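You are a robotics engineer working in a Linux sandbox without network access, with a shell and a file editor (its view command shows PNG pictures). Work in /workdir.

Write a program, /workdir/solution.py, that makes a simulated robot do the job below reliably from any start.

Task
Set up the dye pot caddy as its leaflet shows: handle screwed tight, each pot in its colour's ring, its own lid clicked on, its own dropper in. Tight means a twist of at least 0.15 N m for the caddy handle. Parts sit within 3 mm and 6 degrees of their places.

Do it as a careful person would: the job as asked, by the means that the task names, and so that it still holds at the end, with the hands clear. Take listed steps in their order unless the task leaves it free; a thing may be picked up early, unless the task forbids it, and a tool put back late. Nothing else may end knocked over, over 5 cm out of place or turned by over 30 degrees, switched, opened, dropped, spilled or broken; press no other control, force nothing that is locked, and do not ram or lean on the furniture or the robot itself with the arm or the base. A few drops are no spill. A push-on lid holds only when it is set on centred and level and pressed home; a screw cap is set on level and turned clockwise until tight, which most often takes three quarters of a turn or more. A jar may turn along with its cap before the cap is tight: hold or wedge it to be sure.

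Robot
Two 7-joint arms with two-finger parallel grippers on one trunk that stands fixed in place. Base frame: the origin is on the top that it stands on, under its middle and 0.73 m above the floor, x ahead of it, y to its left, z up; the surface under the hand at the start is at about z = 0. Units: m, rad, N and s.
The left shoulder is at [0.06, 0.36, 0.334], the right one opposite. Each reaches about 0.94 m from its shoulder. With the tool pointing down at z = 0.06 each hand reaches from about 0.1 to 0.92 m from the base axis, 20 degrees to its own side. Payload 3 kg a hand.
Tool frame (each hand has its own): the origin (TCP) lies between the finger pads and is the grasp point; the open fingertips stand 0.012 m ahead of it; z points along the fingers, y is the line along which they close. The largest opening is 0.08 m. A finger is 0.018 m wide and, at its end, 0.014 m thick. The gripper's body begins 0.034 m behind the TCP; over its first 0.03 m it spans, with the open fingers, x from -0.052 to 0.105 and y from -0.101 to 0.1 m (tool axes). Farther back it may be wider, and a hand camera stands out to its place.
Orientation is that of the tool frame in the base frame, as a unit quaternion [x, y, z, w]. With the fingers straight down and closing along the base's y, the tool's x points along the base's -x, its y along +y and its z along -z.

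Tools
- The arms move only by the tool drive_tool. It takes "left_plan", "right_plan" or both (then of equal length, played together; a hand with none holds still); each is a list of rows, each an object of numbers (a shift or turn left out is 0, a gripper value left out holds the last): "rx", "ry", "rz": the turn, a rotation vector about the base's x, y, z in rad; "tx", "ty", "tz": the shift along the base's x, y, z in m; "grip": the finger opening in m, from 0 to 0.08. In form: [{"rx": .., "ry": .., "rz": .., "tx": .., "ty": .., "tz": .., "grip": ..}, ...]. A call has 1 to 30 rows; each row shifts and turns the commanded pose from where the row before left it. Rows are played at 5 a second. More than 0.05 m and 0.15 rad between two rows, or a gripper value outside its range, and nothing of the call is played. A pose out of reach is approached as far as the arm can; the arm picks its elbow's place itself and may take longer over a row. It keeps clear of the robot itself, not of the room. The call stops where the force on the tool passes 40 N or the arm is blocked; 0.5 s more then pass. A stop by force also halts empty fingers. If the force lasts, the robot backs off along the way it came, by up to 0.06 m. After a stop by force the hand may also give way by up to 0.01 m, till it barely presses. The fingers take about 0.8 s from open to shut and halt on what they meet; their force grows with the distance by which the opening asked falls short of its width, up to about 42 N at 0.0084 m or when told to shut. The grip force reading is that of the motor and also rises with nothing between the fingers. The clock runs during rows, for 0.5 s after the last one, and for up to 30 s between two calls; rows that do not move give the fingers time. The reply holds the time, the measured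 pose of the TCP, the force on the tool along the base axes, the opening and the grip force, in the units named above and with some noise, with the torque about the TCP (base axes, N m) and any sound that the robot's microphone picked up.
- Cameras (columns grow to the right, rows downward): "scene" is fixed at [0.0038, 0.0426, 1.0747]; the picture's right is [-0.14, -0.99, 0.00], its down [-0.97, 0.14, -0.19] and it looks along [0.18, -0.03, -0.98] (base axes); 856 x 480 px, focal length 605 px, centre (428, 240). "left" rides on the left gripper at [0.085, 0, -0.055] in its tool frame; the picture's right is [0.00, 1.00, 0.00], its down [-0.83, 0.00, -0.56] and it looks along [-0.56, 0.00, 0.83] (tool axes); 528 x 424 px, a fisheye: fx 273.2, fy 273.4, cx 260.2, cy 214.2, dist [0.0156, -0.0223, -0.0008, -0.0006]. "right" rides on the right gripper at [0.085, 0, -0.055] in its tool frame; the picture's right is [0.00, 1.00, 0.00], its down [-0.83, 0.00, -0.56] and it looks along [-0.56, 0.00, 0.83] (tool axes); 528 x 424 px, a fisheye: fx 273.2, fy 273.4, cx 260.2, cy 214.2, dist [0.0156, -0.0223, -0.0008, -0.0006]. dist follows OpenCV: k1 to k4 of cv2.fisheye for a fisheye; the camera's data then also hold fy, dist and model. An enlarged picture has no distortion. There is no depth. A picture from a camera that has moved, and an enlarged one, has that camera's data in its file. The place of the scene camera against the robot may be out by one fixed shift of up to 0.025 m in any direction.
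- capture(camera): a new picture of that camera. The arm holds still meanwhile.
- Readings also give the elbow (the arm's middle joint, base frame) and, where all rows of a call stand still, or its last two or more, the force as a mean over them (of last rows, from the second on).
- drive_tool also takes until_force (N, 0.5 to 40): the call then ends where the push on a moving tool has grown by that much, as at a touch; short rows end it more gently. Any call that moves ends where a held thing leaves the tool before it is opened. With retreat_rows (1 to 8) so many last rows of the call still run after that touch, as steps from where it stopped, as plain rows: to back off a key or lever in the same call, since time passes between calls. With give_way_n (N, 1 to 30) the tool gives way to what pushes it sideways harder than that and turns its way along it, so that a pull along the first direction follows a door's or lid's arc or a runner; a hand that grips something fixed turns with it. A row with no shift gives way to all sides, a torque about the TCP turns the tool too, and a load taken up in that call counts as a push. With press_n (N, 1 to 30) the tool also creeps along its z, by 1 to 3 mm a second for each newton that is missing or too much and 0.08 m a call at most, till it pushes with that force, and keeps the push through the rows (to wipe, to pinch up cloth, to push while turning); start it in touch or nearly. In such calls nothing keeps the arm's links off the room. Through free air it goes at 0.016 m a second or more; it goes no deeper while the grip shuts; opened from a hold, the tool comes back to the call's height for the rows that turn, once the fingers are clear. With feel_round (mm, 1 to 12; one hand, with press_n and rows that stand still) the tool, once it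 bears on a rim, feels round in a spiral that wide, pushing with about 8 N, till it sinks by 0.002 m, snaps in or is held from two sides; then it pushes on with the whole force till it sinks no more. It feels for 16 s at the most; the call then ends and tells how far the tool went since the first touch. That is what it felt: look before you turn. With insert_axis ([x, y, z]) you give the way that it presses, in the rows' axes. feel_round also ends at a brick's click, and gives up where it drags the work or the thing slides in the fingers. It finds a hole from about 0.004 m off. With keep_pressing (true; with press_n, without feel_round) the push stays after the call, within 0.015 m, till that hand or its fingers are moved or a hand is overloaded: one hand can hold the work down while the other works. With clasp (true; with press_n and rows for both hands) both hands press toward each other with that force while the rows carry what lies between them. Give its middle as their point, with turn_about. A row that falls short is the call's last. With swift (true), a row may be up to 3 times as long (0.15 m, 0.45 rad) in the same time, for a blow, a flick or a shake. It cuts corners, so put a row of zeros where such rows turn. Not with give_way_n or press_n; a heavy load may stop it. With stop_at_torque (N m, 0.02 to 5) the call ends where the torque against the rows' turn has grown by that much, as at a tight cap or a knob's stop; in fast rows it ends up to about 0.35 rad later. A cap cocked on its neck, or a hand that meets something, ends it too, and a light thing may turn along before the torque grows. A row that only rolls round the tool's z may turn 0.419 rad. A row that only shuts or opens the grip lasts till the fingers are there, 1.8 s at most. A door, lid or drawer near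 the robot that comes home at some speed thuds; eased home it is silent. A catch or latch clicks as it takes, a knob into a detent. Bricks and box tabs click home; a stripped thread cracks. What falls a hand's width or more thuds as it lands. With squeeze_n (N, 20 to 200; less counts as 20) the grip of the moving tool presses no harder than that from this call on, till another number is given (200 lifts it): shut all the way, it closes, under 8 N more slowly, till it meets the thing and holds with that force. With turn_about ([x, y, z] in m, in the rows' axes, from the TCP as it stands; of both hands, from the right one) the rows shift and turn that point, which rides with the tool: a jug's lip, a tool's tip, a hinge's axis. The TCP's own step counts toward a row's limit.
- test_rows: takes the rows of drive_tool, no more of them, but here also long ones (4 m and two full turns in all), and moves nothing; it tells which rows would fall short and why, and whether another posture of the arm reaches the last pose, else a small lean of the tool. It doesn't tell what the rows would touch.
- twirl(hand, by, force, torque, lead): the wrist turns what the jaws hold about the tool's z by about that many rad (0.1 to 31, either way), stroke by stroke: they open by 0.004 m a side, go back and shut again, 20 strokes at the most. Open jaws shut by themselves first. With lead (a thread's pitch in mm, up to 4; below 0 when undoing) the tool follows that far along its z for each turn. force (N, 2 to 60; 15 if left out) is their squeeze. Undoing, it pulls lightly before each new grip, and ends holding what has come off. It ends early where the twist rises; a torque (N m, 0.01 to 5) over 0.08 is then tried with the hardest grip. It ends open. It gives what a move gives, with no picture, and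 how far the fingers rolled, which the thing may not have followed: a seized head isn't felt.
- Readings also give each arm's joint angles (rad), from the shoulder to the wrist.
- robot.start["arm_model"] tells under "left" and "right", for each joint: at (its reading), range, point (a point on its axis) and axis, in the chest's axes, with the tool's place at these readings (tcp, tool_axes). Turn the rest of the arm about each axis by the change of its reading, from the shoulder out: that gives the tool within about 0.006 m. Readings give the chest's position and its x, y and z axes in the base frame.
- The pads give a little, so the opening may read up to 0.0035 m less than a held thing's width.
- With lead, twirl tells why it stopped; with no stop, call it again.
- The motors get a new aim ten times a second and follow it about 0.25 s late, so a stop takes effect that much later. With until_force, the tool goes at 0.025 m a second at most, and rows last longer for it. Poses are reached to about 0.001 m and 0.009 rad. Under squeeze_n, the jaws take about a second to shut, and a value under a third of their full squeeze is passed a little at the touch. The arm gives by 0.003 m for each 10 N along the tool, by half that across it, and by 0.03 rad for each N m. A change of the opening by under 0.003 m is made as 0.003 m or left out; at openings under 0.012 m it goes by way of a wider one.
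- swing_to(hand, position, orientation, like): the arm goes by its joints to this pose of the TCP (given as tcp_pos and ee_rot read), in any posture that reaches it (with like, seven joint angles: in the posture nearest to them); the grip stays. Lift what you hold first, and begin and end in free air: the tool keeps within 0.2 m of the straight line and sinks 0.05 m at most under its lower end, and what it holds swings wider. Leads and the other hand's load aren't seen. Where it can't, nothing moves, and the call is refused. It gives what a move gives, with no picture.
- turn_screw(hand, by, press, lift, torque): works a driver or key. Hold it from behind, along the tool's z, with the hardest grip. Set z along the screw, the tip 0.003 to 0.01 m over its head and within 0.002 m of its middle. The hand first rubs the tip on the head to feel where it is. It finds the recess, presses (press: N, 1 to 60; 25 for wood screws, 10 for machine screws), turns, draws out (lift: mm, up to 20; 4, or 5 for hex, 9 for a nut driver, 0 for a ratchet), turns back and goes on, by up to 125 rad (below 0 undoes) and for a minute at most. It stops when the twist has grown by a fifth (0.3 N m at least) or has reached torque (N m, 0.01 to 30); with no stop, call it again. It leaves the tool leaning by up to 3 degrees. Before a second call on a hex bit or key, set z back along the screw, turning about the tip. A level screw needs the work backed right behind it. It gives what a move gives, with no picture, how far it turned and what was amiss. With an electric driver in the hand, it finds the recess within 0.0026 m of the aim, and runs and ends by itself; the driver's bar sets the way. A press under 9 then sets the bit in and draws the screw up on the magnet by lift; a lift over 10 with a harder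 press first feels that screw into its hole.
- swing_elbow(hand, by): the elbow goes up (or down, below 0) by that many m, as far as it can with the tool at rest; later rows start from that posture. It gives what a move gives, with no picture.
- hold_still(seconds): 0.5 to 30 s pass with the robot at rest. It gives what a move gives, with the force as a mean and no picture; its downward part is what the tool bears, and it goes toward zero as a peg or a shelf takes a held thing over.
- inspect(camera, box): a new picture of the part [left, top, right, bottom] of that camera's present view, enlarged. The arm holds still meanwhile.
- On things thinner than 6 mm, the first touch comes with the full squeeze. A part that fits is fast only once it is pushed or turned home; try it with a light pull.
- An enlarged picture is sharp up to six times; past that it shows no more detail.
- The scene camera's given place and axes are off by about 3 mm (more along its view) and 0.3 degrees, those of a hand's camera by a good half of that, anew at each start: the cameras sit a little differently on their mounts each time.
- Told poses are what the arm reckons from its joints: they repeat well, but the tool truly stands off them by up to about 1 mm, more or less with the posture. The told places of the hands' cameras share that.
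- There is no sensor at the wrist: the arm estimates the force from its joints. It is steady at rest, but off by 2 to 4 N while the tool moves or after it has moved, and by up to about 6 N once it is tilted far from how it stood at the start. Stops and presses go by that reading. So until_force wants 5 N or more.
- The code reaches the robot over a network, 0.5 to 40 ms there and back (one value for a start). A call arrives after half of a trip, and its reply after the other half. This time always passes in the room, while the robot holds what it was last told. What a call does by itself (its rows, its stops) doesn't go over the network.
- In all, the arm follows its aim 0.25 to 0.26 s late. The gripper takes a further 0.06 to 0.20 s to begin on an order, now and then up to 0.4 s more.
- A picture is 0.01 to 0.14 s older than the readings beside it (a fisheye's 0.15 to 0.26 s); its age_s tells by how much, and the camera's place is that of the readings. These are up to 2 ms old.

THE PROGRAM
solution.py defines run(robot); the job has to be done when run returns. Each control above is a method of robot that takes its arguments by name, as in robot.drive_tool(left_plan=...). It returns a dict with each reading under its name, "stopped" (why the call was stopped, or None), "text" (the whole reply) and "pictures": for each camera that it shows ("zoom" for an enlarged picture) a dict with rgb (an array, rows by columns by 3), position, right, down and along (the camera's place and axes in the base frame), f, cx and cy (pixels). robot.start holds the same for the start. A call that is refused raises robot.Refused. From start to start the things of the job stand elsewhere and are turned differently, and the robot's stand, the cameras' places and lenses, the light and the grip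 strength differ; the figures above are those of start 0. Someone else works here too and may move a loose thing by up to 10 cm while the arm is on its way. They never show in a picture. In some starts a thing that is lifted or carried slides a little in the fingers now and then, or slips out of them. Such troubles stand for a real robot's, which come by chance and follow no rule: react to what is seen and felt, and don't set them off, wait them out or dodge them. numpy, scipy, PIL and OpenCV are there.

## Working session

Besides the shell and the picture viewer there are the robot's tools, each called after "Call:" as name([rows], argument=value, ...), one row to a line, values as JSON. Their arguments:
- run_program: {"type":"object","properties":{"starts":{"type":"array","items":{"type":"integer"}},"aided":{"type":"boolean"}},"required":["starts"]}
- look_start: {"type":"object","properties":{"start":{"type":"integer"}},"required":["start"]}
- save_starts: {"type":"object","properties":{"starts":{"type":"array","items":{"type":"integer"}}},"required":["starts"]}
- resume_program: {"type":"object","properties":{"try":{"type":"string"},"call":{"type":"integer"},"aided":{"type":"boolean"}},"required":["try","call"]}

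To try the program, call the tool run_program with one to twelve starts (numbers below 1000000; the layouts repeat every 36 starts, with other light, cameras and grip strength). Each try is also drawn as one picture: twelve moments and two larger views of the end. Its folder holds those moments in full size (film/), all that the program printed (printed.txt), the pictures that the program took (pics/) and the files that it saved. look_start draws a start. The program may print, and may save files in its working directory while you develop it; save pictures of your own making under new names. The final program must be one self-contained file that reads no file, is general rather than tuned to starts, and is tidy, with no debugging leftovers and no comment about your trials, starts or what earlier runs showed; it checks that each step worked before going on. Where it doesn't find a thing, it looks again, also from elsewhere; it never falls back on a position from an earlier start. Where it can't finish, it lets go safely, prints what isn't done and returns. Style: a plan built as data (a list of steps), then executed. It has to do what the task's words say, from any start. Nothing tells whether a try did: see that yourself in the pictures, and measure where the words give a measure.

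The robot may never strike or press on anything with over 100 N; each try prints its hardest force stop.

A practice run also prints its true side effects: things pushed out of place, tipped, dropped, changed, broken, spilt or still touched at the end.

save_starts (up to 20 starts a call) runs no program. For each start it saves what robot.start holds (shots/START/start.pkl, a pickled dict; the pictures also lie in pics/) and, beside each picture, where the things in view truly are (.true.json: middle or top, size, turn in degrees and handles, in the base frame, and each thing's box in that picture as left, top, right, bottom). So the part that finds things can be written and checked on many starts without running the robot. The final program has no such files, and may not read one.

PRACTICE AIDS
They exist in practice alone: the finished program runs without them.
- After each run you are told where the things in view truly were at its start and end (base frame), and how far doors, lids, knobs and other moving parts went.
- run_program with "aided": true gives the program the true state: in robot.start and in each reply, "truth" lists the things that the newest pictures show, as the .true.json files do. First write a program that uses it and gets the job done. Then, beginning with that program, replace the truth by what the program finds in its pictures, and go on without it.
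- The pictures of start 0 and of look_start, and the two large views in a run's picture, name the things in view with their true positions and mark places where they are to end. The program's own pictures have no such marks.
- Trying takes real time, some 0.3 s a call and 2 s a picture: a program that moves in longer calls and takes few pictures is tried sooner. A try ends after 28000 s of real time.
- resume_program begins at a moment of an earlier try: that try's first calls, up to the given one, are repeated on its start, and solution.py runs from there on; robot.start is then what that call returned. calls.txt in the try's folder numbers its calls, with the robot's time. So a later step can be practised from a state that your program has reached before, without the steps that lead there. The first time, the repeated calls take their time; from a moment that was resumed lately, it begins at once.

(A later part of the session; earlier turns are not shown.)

```bash
cd /workdir; wc -l dev/parts/*.py; cat dev/parts/10_head.py dev/parts/20_things.py
```

```text
  105 dev/parts/10_head.py
  124 dev/parts/20_things.py
  342 dev/parts/30_vision.py
  235 dev/parts/40_world.py
  148 dev/parts/50_body.py
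  287 dev/parts/60_motion.py
  544 dev/parts/70_job.py
   55 dev/parts/80_plan.py
 1840 total
"""Set up the dye pot caddy: handle, pots, lids, droppers.

The hand cameras find every part by fitting its outline to the colours in the pictures. The moves
are planned against a model of the robot and of what stands on the table, and each step is checked
by touch, sound and sight before the next one begins. Units: m, rad, N; poses are 4 x 4 matrices.
"""
import heapq
import itertools
from contextlib import suppress
from dataclasses import dataclass, replace
from functools import lru_cache, partial

import cv2
import numpy as np
from scipy.ndimage import uniform_filter
from scipy.optimize import minimize
from scipy.spatial.transform import Rotation

HANDS = ('left', 'right')
COLOURS = ('red', 'yellow', 'green', 'blue')
UP = np.array([0., 0., 1.])
DEG = np.pi / 180

ATTEMPTS = 9                                    # for each step
TIGHT = .004                                    # least room between the hand and anything else
APPROACH = .08                                  # length of the straight way to a part
LOOK_OUT = .195                                 # height of the tool when it looks at a place
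TWIST = .3                                      # N m to which the handle is tightened
THREAD = 6 * np.pi                              # how far it turns till then
CLOSE_REACHES = (.012, .006, .003, .0015, .001)
SLIDES = (0, .003, .006, .009, .012, .016, .02, -.004)          # how a held part may have moved in the fingers
SWINGS = np.array([-6, 6, -13, 13, -22, 22]) * DEG
YAWS = np.arange(0, 360, 7.5) * DEG
TILTS = np.array([0, -10, 10, -20, 20, -30, 30, -35, -40, 40, 45, 50]) * DEG
LYING_TILTS = np.array([45, 35, 25, 12, 0, -12, -25]) * DEG
ROLLS = np.array([0, -15, 15, -30, 30]) * DEG
# Poses of the right tool (point, yaw, tilt) from which the table is surveyed; the left one mirrors them.
VIEWS = (((.40, -.54, .32), 0, 25), ((.48, -.34, .33), 0, 28), ((.44, -.04, .35), 0, 8), ((.30, -.10, .33), 0, 35))
MORE_VIEWS = (((.30, -.08, .29), 90, 20), ((.36, -.24, .29), 180, 10), ((.36, -.40, .29), 90, 15),
              ((.24, -.62, .30), 90, 25))


class Trouble(Exception):
    """Something did not go as planned; the step may be tried again."""


class Blocked(Trouble):
    """The arm cannot get there this way."""


# ---------------------------------------------------------------------------------------- geometry

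def about_y(angle):
    c, s, o = np.cos(angle), np.sin(angle), np.zeros(np.shape(angle))
    return np.stack([c, o, s, o, o + 1, o, -s, o, c], -1).reshape(np.shape(angle) + (3, 3))


def about_z(angle):
    c, s, o = np.cos(angle), np.sin(angle), np.zeros(np.shape(angle))
    return np.stack([c, -s, o, s, c, o, o, o, o + 1], -1).reshape(np.shape(angle) + (3, 3))


def turn_by(vector):
    return Rotation.from_rotvec(vector).as_matrix()


def turn_between(a, b):
    """The rotation vector that takes the orientation of pose a to that of pose b."""
    return Rotation.from_matrix(b[:3, :3] @ a[:3, :3].T).as_rotvec()


def pose_of(point, axes=np.eye(3)):
    pose = np.eye(4)
    pose[:3, :3], pose[:3, 3] = axes, point
    return pose


def shifted(pose, shift):
    return pose_of(pose[:3, 3] + shift, pose[:3, :3])


def placed(pose, points):
    return np.asarray(points, float) @ pose[:3, :3].T + pose[:3, 3]


def length(vectors):
    return np.linalg.norm(vectors, axis=-1)


def heading(vector):
    return np.arctan2(vector[1], vector[0])


def lean_of(pose):
    return np.arccos(np.clip(pose[2, 2], -1, 1))


def lies(pose):
    return lean_of(pose) > 45 * DEG


def ramp(values, low, high):
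    return np.clip((values - low) / (high - low), 0, 1)


# -------------------------------------------------------------------------------------- the things

@dataclass(frozen=True)
class Kind:
    """A kind of round part. Heights on a part count from its lower end."""
    profile: tuple      # (radius, height) along its coloured outline
    grip: float         # height at which it is taken
    ledge: float        # height under which the fingertips cannot go
    width: float        # finger gap when it is held
    opening: float      # finger gap on the way to it
    squeeze: float
    steepest: float     # greatest angle between the fingers and its axis when it is put home
    stands: float       # height of its lower end above the table while it waits
    on_side: tuple      # the same, and the rise of its axis, when it lies
    entry: float        # height of its lower end where it meets its place in the caddy
    seat: float         # the same when it is home
    lying_grips: tuple = ()     # further heights at which it can be taken when it lies
    tube: tuple = ()            # profile of a colourless piece under the coloured one

    @property
    def radius(self):
        return max(radius for radius, _ in self.profile)

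    @property
    def height(self):
        return self.profile[-1][1]

    def radius_at(self, height):
        return np.interp(height, *np.array(self.profile).T[::-1])


KINDS = {
    'handle': Kind(profile=((.021, 0), (.022, .001), (.022, .008), (.0122, .016), (.0105, .030), (.0105, .097),
                            (.013, .104), (.0178, .110), (.0178, .126), (.015, .131), (.009, .134)),
                   grip=.119, ledge=0., width=.0345, opening=.060, squeeze=200, steepest=12 * DEG,
                   stands=0., on_side=(.022, -2 * DEG), entry=.038, seat=.028, lying_grips=(.08, .05)),
    'pot': Kind(profile=((.0208, 0), (.0226, .004), (.0232, .018), (.0258, .048), (.0261, .052), (.026, .058)),
                grip=.046, ledge=0., width=.0496, opening=.074, squeeze=25, steepest=48 * DEG,
                stands=0., on_side=(.023, 4 * DEG), entry=.024, seat=.008),
    'lid': Kind(profile=((.0288, 0), (.0289, .011), (.028, .012), (.009, .012), (.009, .022)),
                grip=.017, ledge=.012, width=.0168, opening=.040, squeeze=30, steepest=22 * DEG,
                stands=0., on_side=None, entry=.066, seat=.057),
    'dropper': Kind(profile=((.0105, .060), (.0105, .066), (.009, .068), (.0104, .076), (.0104, .0957),
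                             (.0078, .1028), (.002, .106)),
                    grip=.085, ledge=0., width=.0205, opening=.040, squeeze=20, steepest=70 * DEG,
                    stands=.005, on_side=(.004, 5 * DEG), entry=.079, seat=.019,
                    tube=((.0014, 0), (.0045, .014), (.0045, .060))),
}
BOARD_HALF, BOARD_TOP, RING_RADIUS = .098, .024, .036
BLOCK_TOP, BLOCK_RIM = .04, .027
LID_HOLE = (.005, .022)     # heights of its two ends
RINGS = {'yellow': (.055, .055), 'blue': (.055, -.055), 'green': (-.055, -.055), 'red': (-.055, .055)}


def disc(radius, height=0.):
    return (radius, height - .0002), (radius, height)


def stack(kinds):
    """The profile of a ring with these parts on it."""
    profile = disc(RING_RADIUS, BOARD_TOP)
    for kind in map(KINDS.get, kinds):
        upper = tuple((r, z + kind.seat) for r, z in kind.profile if z + kind.seat > BOARD_TOP)
        profile = tuple(point for point in profile if point[1] <= upper[0][1] + 1e-6) + upper
    return profile


# A model is a list of round pieces: (colour, profile, pose of the piece in the model). The leaflet, a
# tent of card, is known by the four lids in its view from above; its origin is the middle of its front edge.
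LEAFLET_HALF, LEAFLET_TOP, LEAFLET_LEAN, LEAFLET_TO_WALL = .21, .265, 27 * DEG, .215
LEAFLET_MARGIN = .125       # so much bare card may lie beside a leaflet's first drawing
LEAFLET = [(colour, disc(.0177), pose_of([height * np.tan(LEAFLET_LEAN), across, height],
                                         about_y(LEAFLET_LEAN - np.pi / 2)))
           for colour, across, height in (('blue', -.1545, .036), ('green', -.096, .036),
                                          ('yellow', -.1545, .089), ('red', -.096, .089))]


@dataclass(eq=False)
class Part:
    kind: str
    colour: str
    pose: np.ndarray = None     # None while it is held or its place is not known
    home: bool = False          # it is in its place in the caddy
    astray: bool = False        # it may rest in any way, on or against other things

    def __str__(self):
        return self.kind if self.kind == 'handle' else f'{self.colour} {self.kind}'

    @property
    def spec(self):
        return KINDS[self.kind]

    @property
    def model(self):
        return [(self.colour, self.spec.profile, np.eye(4))]

    @property
    def whole_model(self):
        return self.model + ([('pale', self.spec.tube, np.eye(4))] if self.spec.tube else [])

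    @property
    def lying(self):
        return lies(self.pose)

    def middle(self, pose):
        """The middle of its coloured piece."""
        return placed(pose, UP * (self.spec.profile[0][1] + self.spec.height) / 2)

    def agree(self, pose, other):
        """Whether two poses put its coloured piece at the same place."""
        ends = np.outer([self.spec.profile[0][1] - .01, self.spec.height + .01], UP)
        return other is not None and length(placed(pose - other, ends)).max() < .005

    def rests(self):
        """The ways in which it can rest at the origin, each with a weight for how likely it is."""
        yield pose_of(UP * self.spec.stands), 1.
        if self.spec.on_side:
            yield self.on_its_side(), 1. if self.kind == 'handle' else .6

    def on_its_side(self):
        height, rise = self.spec.on_side
        return pose_of([-self.spec.height / 2, 0, height], about_y(np.pi / 2 - rise))
```

```bash
cd /workdir; cat dev/parts/30_vision.py
```

```text
# ------------------------------------------------------------------------------------------ vision

ROUND = np.stack([np.cos(np.arange(49) * np.pi / 24), np.sin(np.arange(49) * np.pi / 24)], -1)
# A finger pad as its hand's camera sees it, in mm: outward from its face, and across the line of sight.
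PAD_OUTLINE = ((12.8, .8), (8.6, 12.4), (-1.7, 12.3), (-2.8, 10.4), (-2.5, 8.8), (-4.4, 7.7), (-5.3, 4.9),
               (-5.3, 2.), (-4.6, -.3), (-2.9, -1.7), (-3.8, -3.8), (-2.6, -8.4), (5.1, -8.7), (12., -.3))


def white_of(rgb):
    """The colour cast of a camera, from a picture that shows mostly table and gripper."""
    pixels = rgb.reshape(-1, 3).astype(float)
    pixels = pixels[pixels.min(1) > 40]
    for _ in range(2):
        tints = pixels / pixels.mean(1, keepdims=True)
        white = np.median(tints, 0)
        pixels = pixels[length(tints - white) < .1]
    return white


def colour_maps(rgb, white):
    """For each colour, how surely each pixel shows it, from 0 to 1."""
    smooth = cv2.GaussianBlur((rgb / white).astype(np.float32), (0, 0), .7)
    hue, sat, value = cv2.split(cv2.cvtColor(smooth, cv2.COLOR_RGB2HSV))
    sat = sat * value / (value + 3) * ramp(value, 12, 24)

    def near(middle, full, none):
        return ramp(np.abs((hue - middle + 180) % 360 - 180), none, full)

    golden = ramp((hue - 37.5) / 5 + (sat - .55) / .25, -.5, .5)
    return {'red': near(0, 9, 21) * ramp(sat, .22, .48),
            'yellow': near(44, 12, 26) * ramp(sat, .28, .55) * golden,
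            'green': near(131, 30, 60) * ramp(sat, .14, .38),
            'blue': near(222, 14, 30) * ramp(sat, .22, .46),
            'other': near(290, 40, 50) * ramp(sat, .3, .45),
            'pale': ramp(sat, .38, .22) * ramp(value, 30, 60),
            'wood': near(32, 12, 20) * ramp(sat, .14, .30) * (1 - golden * ramp(sat, .28, .55))}


class Picture:
    """A picture of a hand camera, with the pose and the finger gap of that hand and the camera's place on it."""

    def __init__(self, data, white, tool, gap, mount=None):
        self.eye = np.array(data['position']) if mount is None else placed(tool, mount)
        self.axes = np.array([data['right'], data['down'], data['along']])
        self.focal = np.array([data['f'], data.get('fy') or data['f']])
        self.centre = np.array([data['cx'], data['cy']]) - .5
        self.dist = data.get('dist')
        self.size = np.array(data['rgb'].shape[1::-1])
        self.maps = colour_maps(data['rgb'], white)
        self.smooth = cv2.GaussianBlur(data['rgb'].astype(np.float32), (0, 0), .7)
        self.tool, self.from_base, self.gap = tool, np.linalg.inv(tool), gap
        self.hidden = None

    def _bent(self, angle):
        return np.polyval([*self.dist[::-1], 1], angle ** 2)

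    def project(self, points):
        seen = (points - self.eye) @ self.axes.T
        if self.dist is None:
            return seen[..., :2] / np.maximum(seen[..., 2:], 1e-3) * self.focal + self.centre
        side = length(seen[..., :2])[..., None] + 1e-12
        angle = np.minimum(np.arctan2(side, seen[..., 2:]), 1.5)
        return seen[..., :2] / side * angle * self._bent(angle) * self.focal + self.centre

    def on_level(self, pixels, height):
        """Where the rays through these pixels meet a level plane."""
        flat = (pixels - self.centre) / self.focal
        if self.dist is not None:
            angle = side = length(flat)[..., None] + 1e-12
            for _ in range(4):
                angle = side / self._bent(angle)
            flat = flat / side * np.tan(np.minimum(angle, 1.5))
        rays = flat @ self.axes[:2] + self.axes[2]
        return self.eye + rays * (height - self.eye[2]) / np.minimum(rays[..., 2:], -1e-3)

    def shows(self, points):
        """Which points lie in the picture, and not behind the hand's own body or fingers or what is hidden."""
        pixels = self.project(points)
        inside = ((pixels > 3) & (pixels < self.size - 4)).all(-1)
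        if self.hidden is not None:
            columns, rows = np.moveaxis(np.clip(pixels, 0, self.size - 1).astype(int), -1, 0)
            inside &= self.hidden[rows, columns] == 0
        eye = placed(self.from_base, self.eye)
        rays = placed(self.from_base, points) - eye
        inside &= rays @ (self.from_base[:3, :3] @ self.axes[2]) > np.cos(1.03) * length(rays)
        inside &= rays[..., 2] > -.38 * rays[..., 0]
        for x in (.011, 0., -.011):
            share = (x - eye[0]) / np.minimum(rays[..., 0], -1e-6)
            _, y, z = np.moveaxis(eye + share[..., None] * rays, -1, 0)
            out = np.abs(y) - self.gap / 2
            inside &= ~((share < 1.03) & (z < .014) & (out > -.002) & (out < .018 - np.minimum(z, 0)))
        return inside

    def sample(self, image, pixels):
        grid = np.clip(pixels, -9, 9999).astype(np.float32)
        return cv2.remap(image, grid[..., 0], grid[..., 1], cv2.INTER_LINEAR, borderMode=cv2.BORDER_REPLICATE)

    def paint(self, mask, points, value=1):
        """Fill the convex outline of these points."""
        pixels = np.clip(self.project(points.reshape(-1, 3)), -4000, 4000)
        cv2.fillConvexPoly(mask, cv2.convexHull(np.int32(pixels * 16)), value, shift=4)

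    def silhouette(self, model, pose):
        mask = np.zeros(self.size[::-1], np.uint8)
        for _, profile, offset in model:
            circles = placed(pose @ offset, surface(profile)[2])
            for pair in zip(circles, circles[1:]):
                self.paint(mask, np.array(pair))
        return mask

    def hide(self, model, pose):
        """Take note of a thing in the way, so that nothing is looked for behind it."""
        mask = cv2.dilate(self.silhouette(model, pose), np.ones((11, 11)))
        self.hidden = mask if self.hidden is None else mask | self.hidden

    def blobs(self, colour):
        outlines, _ = cv2.findContours(np.uint8(self.maps[colour] > .5), cv2.RETR_EXTERNAL, cv2.CHAIN_APPROX_NONE)
        return [outline[:, 0].astype(float) for outline in outlines if len(outline) > 20]


def mount_of(picture):
    """Where a camera truly sits in its tool's frame, by where it sees the open finger pads."""
    corners = np.array(PAD_OUTLINE) / 1000
    sides = np.roll(corners, -1, 0) - corners
    flat = np.concatenate([corners + share * sides for share in (.2, .4, .6, .8)])
    out = np.tile(sides[:, ::-1] * [1, -1] / length(sides)[:, None], (4, 1))
    weights = np.tile(length(sides), 8)

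    def misfit(error, step):
        rims = np.array([flat - step * out, flat + step * out])
        points = [.003, picture.gap / 2, -.002] + rims @ [[0, 1, 0], [.55, 0, .835]]
        points = np.concatenate([points, points * [1, -1, 1]], 1) - error
        inside, outside = picture.sample(picture.smooth, picture.project(placed(picture.tool, points))).mean(-1)
        return -weights @ np.minimum((outside - inside) / (outside + inside + 20), .3)

    error = np.zeros(3)
    for step in (.0015, .0005):
        simplex = error + np.r_[np.zeros((1, 3)), np.eye(3) * step]
        error = minimize(misfit, error, (step,), 'Nelder-Mead',
                         options={'initial_simplex': simplex, 'xatol': 2e-5, 'fatol': 1}).x
    return placed(picture.from_base, picture.eye) + error * (length(error) < .008)


@lru_cache(maxsize=None)
def surface(profile):
    """Points and normals of a round piece, as grids along and around it, and its circles."""
    def spun(rows):
        rows = np.array(rows)[:, None]
        return np.concatenate([rows[..., :1] * ROUND, rows[..., 1:] + 0 * ROUND[:, :1]], -1)

    points, normals = [profile[0]], [(0., -1.)]
    for a, b in zip(np.array(profile), np.array(profile[1:])):
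        count = 2 + int(length(b - a) / .003)
        points += list(np.linspace(a, b, count))
        normals += [np.array([b[1] - a[1], a[0] - b[0]]) / length(b - a)] * count
    return spun(points + [profile[-1]]), spun(normals + [(0., 1.)]), spun(profile)


def outline(picture, model, pose):
    """For each piece: its colour, the points of its outline that the picture shows, their normals."""
    mask = None
    for colour, profile, offset in model:
        frame = pose @ offset
        grid = np.concatenate([placed(frame, surface(profile)[0]), surface(profile)[1] @ frame[:3, :3].T], -1)
        facing = ((picture.eye - grid[..., :3]) * grid[..., 3:]).sum(-1)
        found = []
        for one, other in ((np.s_[:-1], np.s_[1:]), (np.s_[:, :-1], np.s_[:, 1:])):
            turns = facing[one] * facing[other] < 0
            share = (facing[one][turns] / (facing[one][turns] - facing[other][turns]))[:, None]
            found.append(grid[one][turns] * (1 - share) + grid[other][turns] * share)
        found = np.concatenate(found)
        found = found[picture.shows(found[:, :3])]
        if len(found):
            mask = picture.silhouette(model, pose) if mask is None else mask
            points, normals = found[:, :3], found[:, 3:] / length(found[:, 3:])[:, None]
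            pixel = length(points - picture.eye)[:, None] / picture.focal[0]
            free = picture.sample(mask, picture.project(points + 2.5 * pixel * normals)[None])[0] == 0
            if free.any():
                yield colour, points[free], normals[free]


def edges(picture, model, pose, reach):
    """Look for the colour's edge across the outline. Gives points, normals, offsets, clearness."""
    found = [np.zeros((0, 8))]
    for colour, points, normals in outline(picture, model, pose):
        span = np.maximum(reach, 3 * length(points - picture.eye) / picture.focal[0])
        steps = span[:, None] * np.linspace(-1, 1, 40)
        pixels = picture.project(points[:, None] + steps[..., None] * normals[:, None])
        values = picture.sample(picture.maps[colour], pixels)
        if picture.dist is None and reach < .0025:      # seen edge-on, a glossy wall mirrors what is round it
            rgb = picture.sample(picture.smooth, pixels)
            contrast = length(rgb - rgb[:, -6:].mean(1, keepdims=True))
            contrast = contrast / np.maximum(contrast[:, :12].mean(1, keepdims=True), 24)
            values = np.maximum(values * (colour != 'pale'), ramp(contrast, .25, .75))
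        sums = np.cumsum(values - .5, 1)
        last = np.clip(sums.argmax(1), 2, 36)
        peak = sums[np.arange(len(last)), last]
        clear = peak / (last + 1) - (sums[:, -1] - peak) / (39 - last)
        found.append(np.c_[points, normals, span * (2 * last - 38) / 39, np.clip(clear, 0, 1)])
    found = np.concatenate(found)
    return found[:, :3], found[:, 3:6], found[:, 6], found[:, 7]


def agreement(picture, model, pose, slack):
    """How much of a model's outline the picture bears out, from 0 to 1."""
    points, _, offsets, clear = edges(picture, model, pose, 2.5 * slack)
    slack = np.maximum(slack, 1.2 * length(points - picture.eye) / picture.focal[0])
    return (clear / (1 + (offsets / slack / 1.5) ** 4)).sum() / max(len(clear), 10)


def share_in_view(picture, model, pose):
    return np.mean([picture.shows(placed(pose @ offset, surface(profile)[2])).mean() for _, profile, offset in model])


def fit(pictures, model, pose, spread, reaches, pivot=None):
    """Move a model till its outline lies on the edges in the pictures.

    spread: how far it may be off in shift and turn (six numbers, or a 6 x 6 matrix of such ways).
    reaches: how far from the outline the edges are looked for, round by round.
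    """
    ways = np.diag(spread) if np.ndim(spread) == 1 else spread
    pivot = pose[:3, 3] if pivot is None else pivot
    first, moved = pose, np.zeros(6)
    for reach in reaches:
        found = [edges(picture, model, pose, reach) for picture in pictures]
        points, normals, offsets, clear = (np.concatenate(column) for column in zip(*found))
        slopes = np.c_[normals, np.cross(points - pivot, normals)] @ ways
        wanted, weights = offsets + slopes @ moved, ramp(clear, .3, .8)
        for scale in (reach, reach / 2, reach / 4):
            weighted = slopes.T * weights / (1 + ((wanted - slopes @ moved) / scale) ** 2) ** 2 / (reach / 2) ** 2
            moved = np.linalg.solve(weighted @ slopes + np.eye(6), weighted @ wanted)
        shift, turn = (ways @ moved)[:3], turn_by((ways @ moved)[3:])
        pose = pose_of(pivot + shift + turn @ (first[:3, 3] - pivot), turn @ first[:3, :3])
    return pose


def patches(picture, piece, rest):
    """Patches of a piece's colour and size: where its middle would be, and their long direction."""
    colour, profile, offset = piece
    radius, low, high = max(r for r, _ in profile), profile[0][1], profile[-1][1]
    middle = placed(rest @ offset, UP * (low + high) / 2)
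    for blob in picture.blobs(colour):
        points = picture.on_level(blob, middle[2])[:, :2]
        centre, sides, angle = cv2.minAreaRect(np.float32(points))
        if 1.1 * radius < min(sides) and max(sides) < 4 * radius + 2 * (high - low):
            yield np.array(centre), angle * DEG + (np.pi / 2 if sides[1] > sides[0] else 0), middle[:2]


def guesses(picture, model, rest):
    """Poses in which a model could explain patches of the picture; rest is its pose at the origin."""
    def pose(centre, middle, yaw):
        return pose_of([*centre, 0], about_z(yaw)) @ shifted(rest, [*-middle, 0])

    found = [list(patches(picture, piece, rest)) for piece in model]
    if len(model) == 1:
        for centre, along, middle in found[0]:
            for yaw in (along, along + np.pi) if abs(rest[2, 2]) < .5 else (0.,):
                yield pose(centre, middle, yaw)
    for ones, others in itertools.combinations(found, 2):
        for (a, _, own_a), (b, _, own_b) in itertools.product(ones, others):
            if abs(length(b - a) / length(own_b - own_a) - 1) < .12:
                yield pose((a + b) / 2, (own_a + own_b) / 2, heading(b - a) - heading(own_b - own_a))


def search(pictures, model, rest, allowed):
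    """All poses of a model that the pictures bear out, each with the weight of the evidence."""
    spread = np.array([.01, .01, .001, 0, 0, .15 if len(model) > 1 or abs(rest[2, 2]) < .5 else 0])
    found = []
    for picture in pictures:
        for guess in filter(allowed, guesses(picture, model, rest)):
            if any(np.abs(guess - pose)[:3, 3].max() < .008 and np.abs(guess - pose).max() < .2 for _, pose in found):
                continue
            pose = fit([picture], model, guess, spread, (.012, .006))
            if agreement(picture, model, pose, .0015) < .4:
                continue
            pose, weight = fit(pictures, model, pose, spread, (.008, .005)), 0.
            for view in pictures:
                share = share_in_view(view, model, pose)
                if share > .3:
                    own = fit([view], model, pose, spread / 10, (.005,))
                    weight += max(agreement(view, model, own, .0015) - .45, -.12) * share ** 2
            found.append((weight, pose))
    return found


def rays_near(pictures, clues, point, reach, count):
    """Rays of the pictures that pass a point within some reach: directions, moments, and their pixels' clues."""
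    found, random = [], np.random.default_rng(0)
    for picture, clue in zip(pictures, clues):
        targets = point + random.uniform(-reach, reach, (count // len(pictures), 2)) @ picture.axes[:2]
        ways = (targets - picture.eye) / length(targets - picture.eye)[:, None]
        found.append(np.c_[ways, np.cross(picture.eye, ways), picture.sample(clue, picture.project(targets)[None])[0]])
    found = np.concatenate(found).astype(np.float32)
    return np.split(found[np.abs(found[:, 6]) > .05], (3, 6), 1)


def clues_met(spec, feet, axes, rays):
    """For many poses of a part, given by its lower end and its axis: the sum of the clues on the rays that meet it."""
    (ways, moments, clues), feet, axes = rays, feet.astype(np.float32), axes.astype(np.float32)
    along = axes @ ways.T
    across = 1.000001 - along ** 2
    miss = (axes @ moments.T - np.cross(axes, feet) @ ways.T) ** 2 / across
    nearest = (axes @ np.cross(ways, moments).T + along * (feet @ ways.T) - (axes * feet).sum(1)[:, None]) / across
    slant = across / (along ** 2 + 1e-6)
    met = miss < np.interp(nearest, *np.array(spec.profile).T[::-1], 0, 0) ** 2
    for radius, height in spec.profile:
        met |= miss + slant * (nearest - height) ** 2 < radius ** 2
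    return (met @ clues)[:, 0]


def likely_poses(pictures, clues, part, point):
    """The poses near a point, one each way up, in which a part explains the most."""
    spec, random = part.spec, np.random.default_rng(0)
    height = (spec.profile[0][1] + spec.profile[-1 - 2 * (part.kind == 'lid')][1]) / 2
    size, rim = max(spec.height - height, spec.radius), np.array(spec.profile + spec.tube)

    def improved(points, axes, rays, spreads):
        for spread in spreads:
            feet = points - height * axes
            lowest = (feet[:, 2:] + axes[:, 2:] * rim[:, 1] - length(axes[:, :2])[:, None] * rim[:, 0]).min(1)
            best = np.argsort(-clues_met(spec, feet, axes, rays) * ramp(lowest, -.012, -.002))[:60].repeat(15)
            shifts, turns = random.normal(0, spread, (2, len(best), 3))
            points, axes = points[best] + shifts, axes[best] + turns / size
            axes /= length(axes)[:, None]
        return points[:1], axes[:1]

    points, axes = improved(point + random.normal(0, size / 2, (6000, 3)), Rotation.random(6000, 0).apply(UP),
                            rays_near(pictures, clues, point, 2 * size + .01, 4000), (.008, .006, .004, .003, 0))
    rays = rays_near(pictures, clues, points[0], size + .015, 6000)
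    for way in (1, -1):
        (middle,), (axis,) = improved(points, way * axes, rays, (.004, .003, .002, .001, .0005, 0))
        yield pose_of(middle, about_z(heading(axis)) @ about_y(np.arccos(axis[2]))) @ pose_of(-height * UP)


def hole_seen(picture, pose):
    """How much darker a lid's hole is than the rim round it, at the end that faces the camera."""
    height = LID_HOLE[int((picture.eye - pose[:3, 3]) @ pose[:3, 2] > 0)]
    circles = placed(pose, [np.c_[ROUND * radius, [height] * len(ROUND)] for radius in (.003, .0075)])
    hole, rim = picture.sample(picture.smooth, picture.project(circles)).max(-1).mean(-1)
    return 1 - hole / (rim + 1) if picture.shows(circles).all() else 0.
```

```bash
cd /workdir; cat dev/parts/40_world.py
```

```text
# -------------------------------------------------------------------------- what stands on the table

def solid(centre, top, half=(0., 0.), radius=0., yaw=0., taper=0.):
    """A rounded box that stands on the table; with taper it narrows upward like a tent."""
    return [centre[0], centre[1], np.cos(yaw), np.sin(yaw), *half, radius, top, taper]


def distance_to(solids, points):
    """The distance from each point to the nearest solid, below 0 inside one."""
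    x, y, cos, sin, half_u, half_v, radius, top, taper = np.array(solids, np.float32).T
    points = np.asarray(points, np.float32)
    dx, dy, z = points[..., :1] - x, points[..., 1:2] - y, points[..., 2:]
    u = (np.abs(dx * cos + dy * sin) - half_u + taper * z) / np.hypot(1, taper)
    v = np.abs(dy * cos - dx * sin) - half_v
    side = np.hypot(np.maximum(u, 0), np.maximum(v, 0)) + np.minimum(np.maximum(u, v), 0) - radius
    over = z - top
    return (np.hypot(np.maximum(side, 0), np.maximum(over, 0)) + np.minimum(np.maximum(side, over), 0)).min(-1)


def corners_of(one, margin):
    x, y, cos, sin, half_u, half_v, radius, top, taper = one
    rim = ROUND[1::3]
    flats = [(np.sign(rim) * [half_u - taper * z, half_v] + rim * (radius + margin), z) for z in (0, top + margin)]
    return np.concatenate([np.c_[flat @ [[cos, sin], [-sin, cos]] + [x, y], np.full(len(rim), z)] for flat, z in flats])


def solid_of(part, pose):
    ends = placed(pose, [[0, 0, 0], [0, 0, part.spec.height]])
    radius = part.spec.radius if part.kind != 'handle' or lies(pose) else .019
    top = ends[:, 2].max() + radius * np.sin(lean_of(pose))
    return solid(ends.mean(0), top, (length((ends[1] - ends[0])[:2]) / 2, 0), radius, heading(ends[1] - ends[0]))


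def tent(front, half):
    depth = LEAFLET_TOP * np.tan(LEAFLET_LEAN)
    return solid(placed(front, [depth, 0, 0]), LEAFLET_TOP, (depth, half), .003, heading(front[:, 0]),
                 np.tan(LEAFLET_LEAN))


def accounted_for(picture, known, margin=.008):
    """The pixels that the known solids may cover."""
    mask = np.zeros(picture.size[::-1], np.uint8)
    for corners in (corners_of(one, margin) for one in known):
        if picture.shows(np.r_[corners, [corners.mean(0)]]).any():
            picture.paint(mask, corners)
    return mask


def strange_pixels(picture, accounted, colours):
    """The pixels of these colours that are not accounted for."""
    strange = np.uint8(np.max([picture.maps[colour] for colour in colours], 0) > .5) & ~accounted
    return cv2.morphologyEx(strange, cv2.MORPH_OPEN, np.ones((3, 3)))


def taken_up(pictures, known, palettes, points):
    """For each set of colours: which points lie on strange pixels in most pictures, and on bare ones in no near one."""
    votes, views = np.zeros((len(palettes), *points.shape[:-1])), 0
    for picture in pictures:
        accounted, pixels = accounted_for(picture, known), picture.project(points).reshape(len(points), -1, 2)
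        shown = picture.shows(points)
        plain = shown & (length(points - picture.eye) < .6) & (picture.sample(accounted, pixels).reshape(shown.shape) == 0)
        views += shown
        for vote, colours in zip(votes, palettes):
            strange = cv2.dilate(strange_pixels(picture, accounted, colours), np.ones((5, 5)))
            vote += np.where(picture.sample(strange, pixels).reshape(shown.shape), shown, plain * -len(pictures))
    return votes > .7 * views


class World:
    """Where the parts, the caddy, the leaflet and all other things are."""

    def __init__(self):
        self.handle = Part('handle', 'wood')
        self.parts = [self.handle] + [Part(kind, colour) for kind in ('pot', 'lid', 'dropper') for colour in COLOURS]
        self.caddy = self.leaflet = self.block = None
        self.others = [solid((.4, 0), .15, (.4, 1.2)), solid((.65, 0), .28, (.22, 1.2))]    # till they are seen
        self.strangers = []                 # the same, as seen before anything fell

    def part(self, kind, colour):
        return next(part for part in self.parts if (part.kind, part.colour) == (kind, colour))

    def caddy_model(self, colours=COLOURS):
        return [(colour, stack(part.kind for part in self.parts if part.home and part.colour == colour),
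                 pose_of([*RINGS[colour], 0])) for colour in colours]

    def place_of(self, part):
        """The pose of a part when it is home."""
        return self.caddy @ pose_of([*RINGS.get(part.colour, (0, 0)), part.spec.seat])

    def located(self, but=()):
        """The parts whose poses are known, each with its pose."""
        return [(part, self.place_of(part) if part.home else part.pose) for part in self.parts
                if part not in but and (part.home or part.pose is not None)]

    def board(self):
        return solid(self.caddy[:, 3], BOARD_TOP, (BOARD_HALF, BOARD_HALF), yaw=heading(self.caddy[:, 0]))

    def known(self, but=()):
        solids = [solid_of(part, pose) for part, pose in self.located(but)]
        if self.caddy is not None:
            solids.append(self.board())
        if self.leaflet is not None:
            solids.append(tent(self.leaflet, LEAFLET_HALF))
        return solids

    def solids(self, but=()):
        wall = None if self.leaflet is None else solid((self.leaflet[0, 3] + LEAFLET_TO_WALL + .5, 0), 2., (.5, 2.))
        return self.known(but) + self.others + ROBOT_STAND + [one for one in (self.block, wall) if one]

    def under(self, part):
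        """The parts that are home in the same ring."""
        return [one for one in self.parts if one.home and one.colour == part.colour and one is not part]

    def sighting(self, pictures, part):
        """How much better the pictures bear out a ring with this part on it than without it."""
        before, scores = part.home, []
        for part.home in (True, False):
            model = self.caddy_model([part.colour])
            poses = [fit([one], model, self.caddy, [.001, .001, .0003, 0, 0, 0], (.003, .0015)) for one in pictures]
            scores.append([agreement(one, model, pose, .0009) for one, pose in zip(pictures, poses)])
        part.home = before
        return np.mean(np.subtract(*scores))

    def read(self, pictures):
        """Find everything anew in pictures of the whole table. Gives the parts that were not found."""
        def best(found, earlier):
            weight, pose = max(found, key=lambda one: one[0], default=(0, None))
            return pose if weight > .15 else earlier

        def open_to_parts(pose):
            point = pose[:3, 3] * [1, 1, 0]
            return -.2 < point[0] < .8 and abs(point[1]) < .8 and distance_to(closed, point) > 0

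        self.leaflet = best(search(pictures, LEAFLET, np.eye(4), lambda pose: pose[0, 0] > .7), self.leaflet)
        closed = ROBOT_STAND[:1] + ([] if self.leaflet is None else [tent(self.leaflet, LEAFLET_HALF)])
        self.caddy = best(search(pictures, self.caddy_model(), np.eye(4), open_to_parts), self.caddy)
        loose = [part for part in self.parts if not part.home]
        if self.caddy is None or self.leaflet is None:
            return loose
        for part in loose:
            part.pose = None
        closed = self.known()
        found = [(weight * likely, pose, part) for part in loose for rest, likely in part.rests()
                 for weight, pose in search(pictures, part.model, rest, open_to_parts)]
        for weight, pose, part in sorted(found, key=lambda one: -one[0]):
            if weight > .15 and part.pose is None and distance_to(self.known(), part.middle(pose)) > .004:
                part.pose = pose
        for part in loose:      # a pot or a dropper may have slipped straight into its place
            if part.pose is None and len(self.under(part)) == {'pot': 0, 'dropper': 2}.get(part.kind):
                part.home = self.sighting(pictures, part) > .02
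        waiting = [part.pose[:2, 3] for part in loose if part.spec.tube and part.pose is not None and not part.lying]
        if len(waiting) == len(COLOURS):
            centre, sides, angle = cv2.minAreaRect(np.float32(waiting))
            self.block = solid(centre, BLOCK_TOP, np.array(sides) / 2 + BLOCK_RIM, yaw=angle * DEG)
        self.others = self.leaflets_beside(pictures)
        self.others += self.clutter(pictures)
        return [part for part in loose if part.pose is None and not part.home]

    def leaflets_beside(self, pictures):
        """Tents for the leaflets of other jobs, which stand in one row with ours."""
        tents = []
        for side in (1, -1):
            across, height = np.meshgrid(side * np.arange(LEAFLET_HALF + .06, .9, .01), np.arange(.03, .22, .01))
            points = self.leaflet[:3, 3] + np.stack([height * np.tan(LEAFLET_LEAN), across, height], -1)
            drawn = np.flatnonzero(taken_up(pictures, self.known(), [COLOURS], points)[0].sum(0) > 1)
            edge = across[0, drawn[0] if len(drawn) else -1] - side * LEAFLET_MARGIN
            tents.append(tent(pose_of(self.leaflet[:3, 3] + [0, edge + side * .4, 0]), .4))
        return tents

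    def clutter(self, pictures):
        """Boxes round all other coloured things."""
        step, known, boxes = .006, self.known() + self.others, []
        grid = np.stack(np.meshgrid(np.arange(0, .7, step), np.arange(-.8, .8, step), np.arange(.015, .14, .012),
                                    indexing='ij'), -1)
        for taken in taken_up(pictures, known, [(colour,) for colour in COLOURS + ('other',)], grid):
            tops = (taken * grid[..., 2]).max(-1)
            for level in (.01, .045, .08):
                count, labels = cv2.connectedComponents(np.uint8(tops > level))
                for cells in (labels == label for label in range(1, count)):
                    if taken[cells].sum() > 5:
                        centre, sides, angle = cv2.minAreaRect(np.float32(grid[..., 0, :2][cells]))
                        top = tops[cells].max() + .012 if level > .07 else min(tops[cells].max() + .012, level + .04)
                        boxes.append(solid(centre, top, np.array(sides) / 2, step / 2, angle * DEG))
        return boxes

    def clues(self, picture, part):
        """For each pixel, from -1 to 1, how it speaks against or for a fallen part on its ray."""
        wooden = [self.board()] + [self.block] * bool(self.block)
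        alike = accounted_for(picture, [tent(self.leaflet, LEAFLET_HALF)] + self.strangers)
        hiding = accounted_for(picture, wooden + ROBOT_STAND, 0)
        if part is self.handle:
            alike |= accounted_for(picture, wooden, .002)
            for ring, (radius, value) in itertools.product(RINGS.values(), ((.034, 0), (.028, 1))):
                for mask in (alike, hiding):
                    picture.paint(mask, placed(self.caddy, [[*rim, BOARD_TOP] for rim in ring + ROUND * radius]), value)
        else:
            alike |= picture.silhouette(self.caddy_model([part.colour]), self.caddy)
        for other, pose in self.located([part]):
            (alike if other.colour == part.colour else hiding)[picture.silhouette(other.whole_model, pose) > 0] = 1
        alike, colour = cv2.dilate(alike, np.ones((3, 3))), picture.maps[part.colour]
        shown = picture.shows(picture.on_level(np.indices(picture.size).T, .02))
        return (colour * (1 - alike) - (1 - colour) * (1 - (alike | hiding))) * shown

    def whereabouts(self, pictures, part):
        """The points where a fallen part is most likely to be."""
        grid = np.stack(np.meshgrid(np.arange(-.1, .72, .008), self.leaflet[1, 3] + np.arange(-.52, .52, .008),
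                                    np.arange(.01, .12, .008)), -1)
        votes = sum(picture.sample(self.clues(picture, part), picture.project(grid.reshape(len(grid), -1, 3)))
                    for picture in pictures)
        heaps = uniform_filter(np.maximum(votes, 0).reshape(grid.shape[:3]) ** 2, 3)
        for _ in range(2):
            near = length(grid - grid[heaps == heaps.max()][0]) < part.spec.height / 2 + .02
            yield np.average(grid[near], 0, heaps[near] ** 2 + 1e-9)
            heaps[near] = 0

    def trace(self, pictures, part, point):
        """The pose of a fallen part near a point, however it has come to rest, and the weight of the evidence."""
        def weight(pose):
            rays = rays_near(pictures, clues, part.middle(pose), size, 30000)
            share = clues_met(part.spec, pose[None, :3, 3], pose[None, :3, 2], rays)[0] / 30000 * 4 * size ** 2 / area
            signs = [agreement(picture, part.model, pose, .001) + (part.kind == 'lid' and hole_seen(picture, pose))
                     for picture in close]
            self.debug.append((share, np.mean(signs)))
            return share * (1 + np.mean(signs))

        self.debug = []
        clues, close = [self.clues(picture, part) for picture in pictures], [one for one in pictures if not one.dist]
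        size, area = part.spec.height / 2 + .025, 2 * np.trapezoid(*np.array(part.spec.profile).T)
        found = list(likely_poses(pictures, clues, part, point))
        found += [fit(close, part.model, pose, [.001] * 3 + [.03] * 3, (.003, .0015), part.middle(pose)) for pose in found]
        expected = [pose for pose in (part.pose, self.place_of(part)) if pose is not None]
        return max([(weight(pose), pose) for pose in found] + [(1.1 * weight(pose), pose) for pose in expected],
                   key=lambda one: one[0])
```

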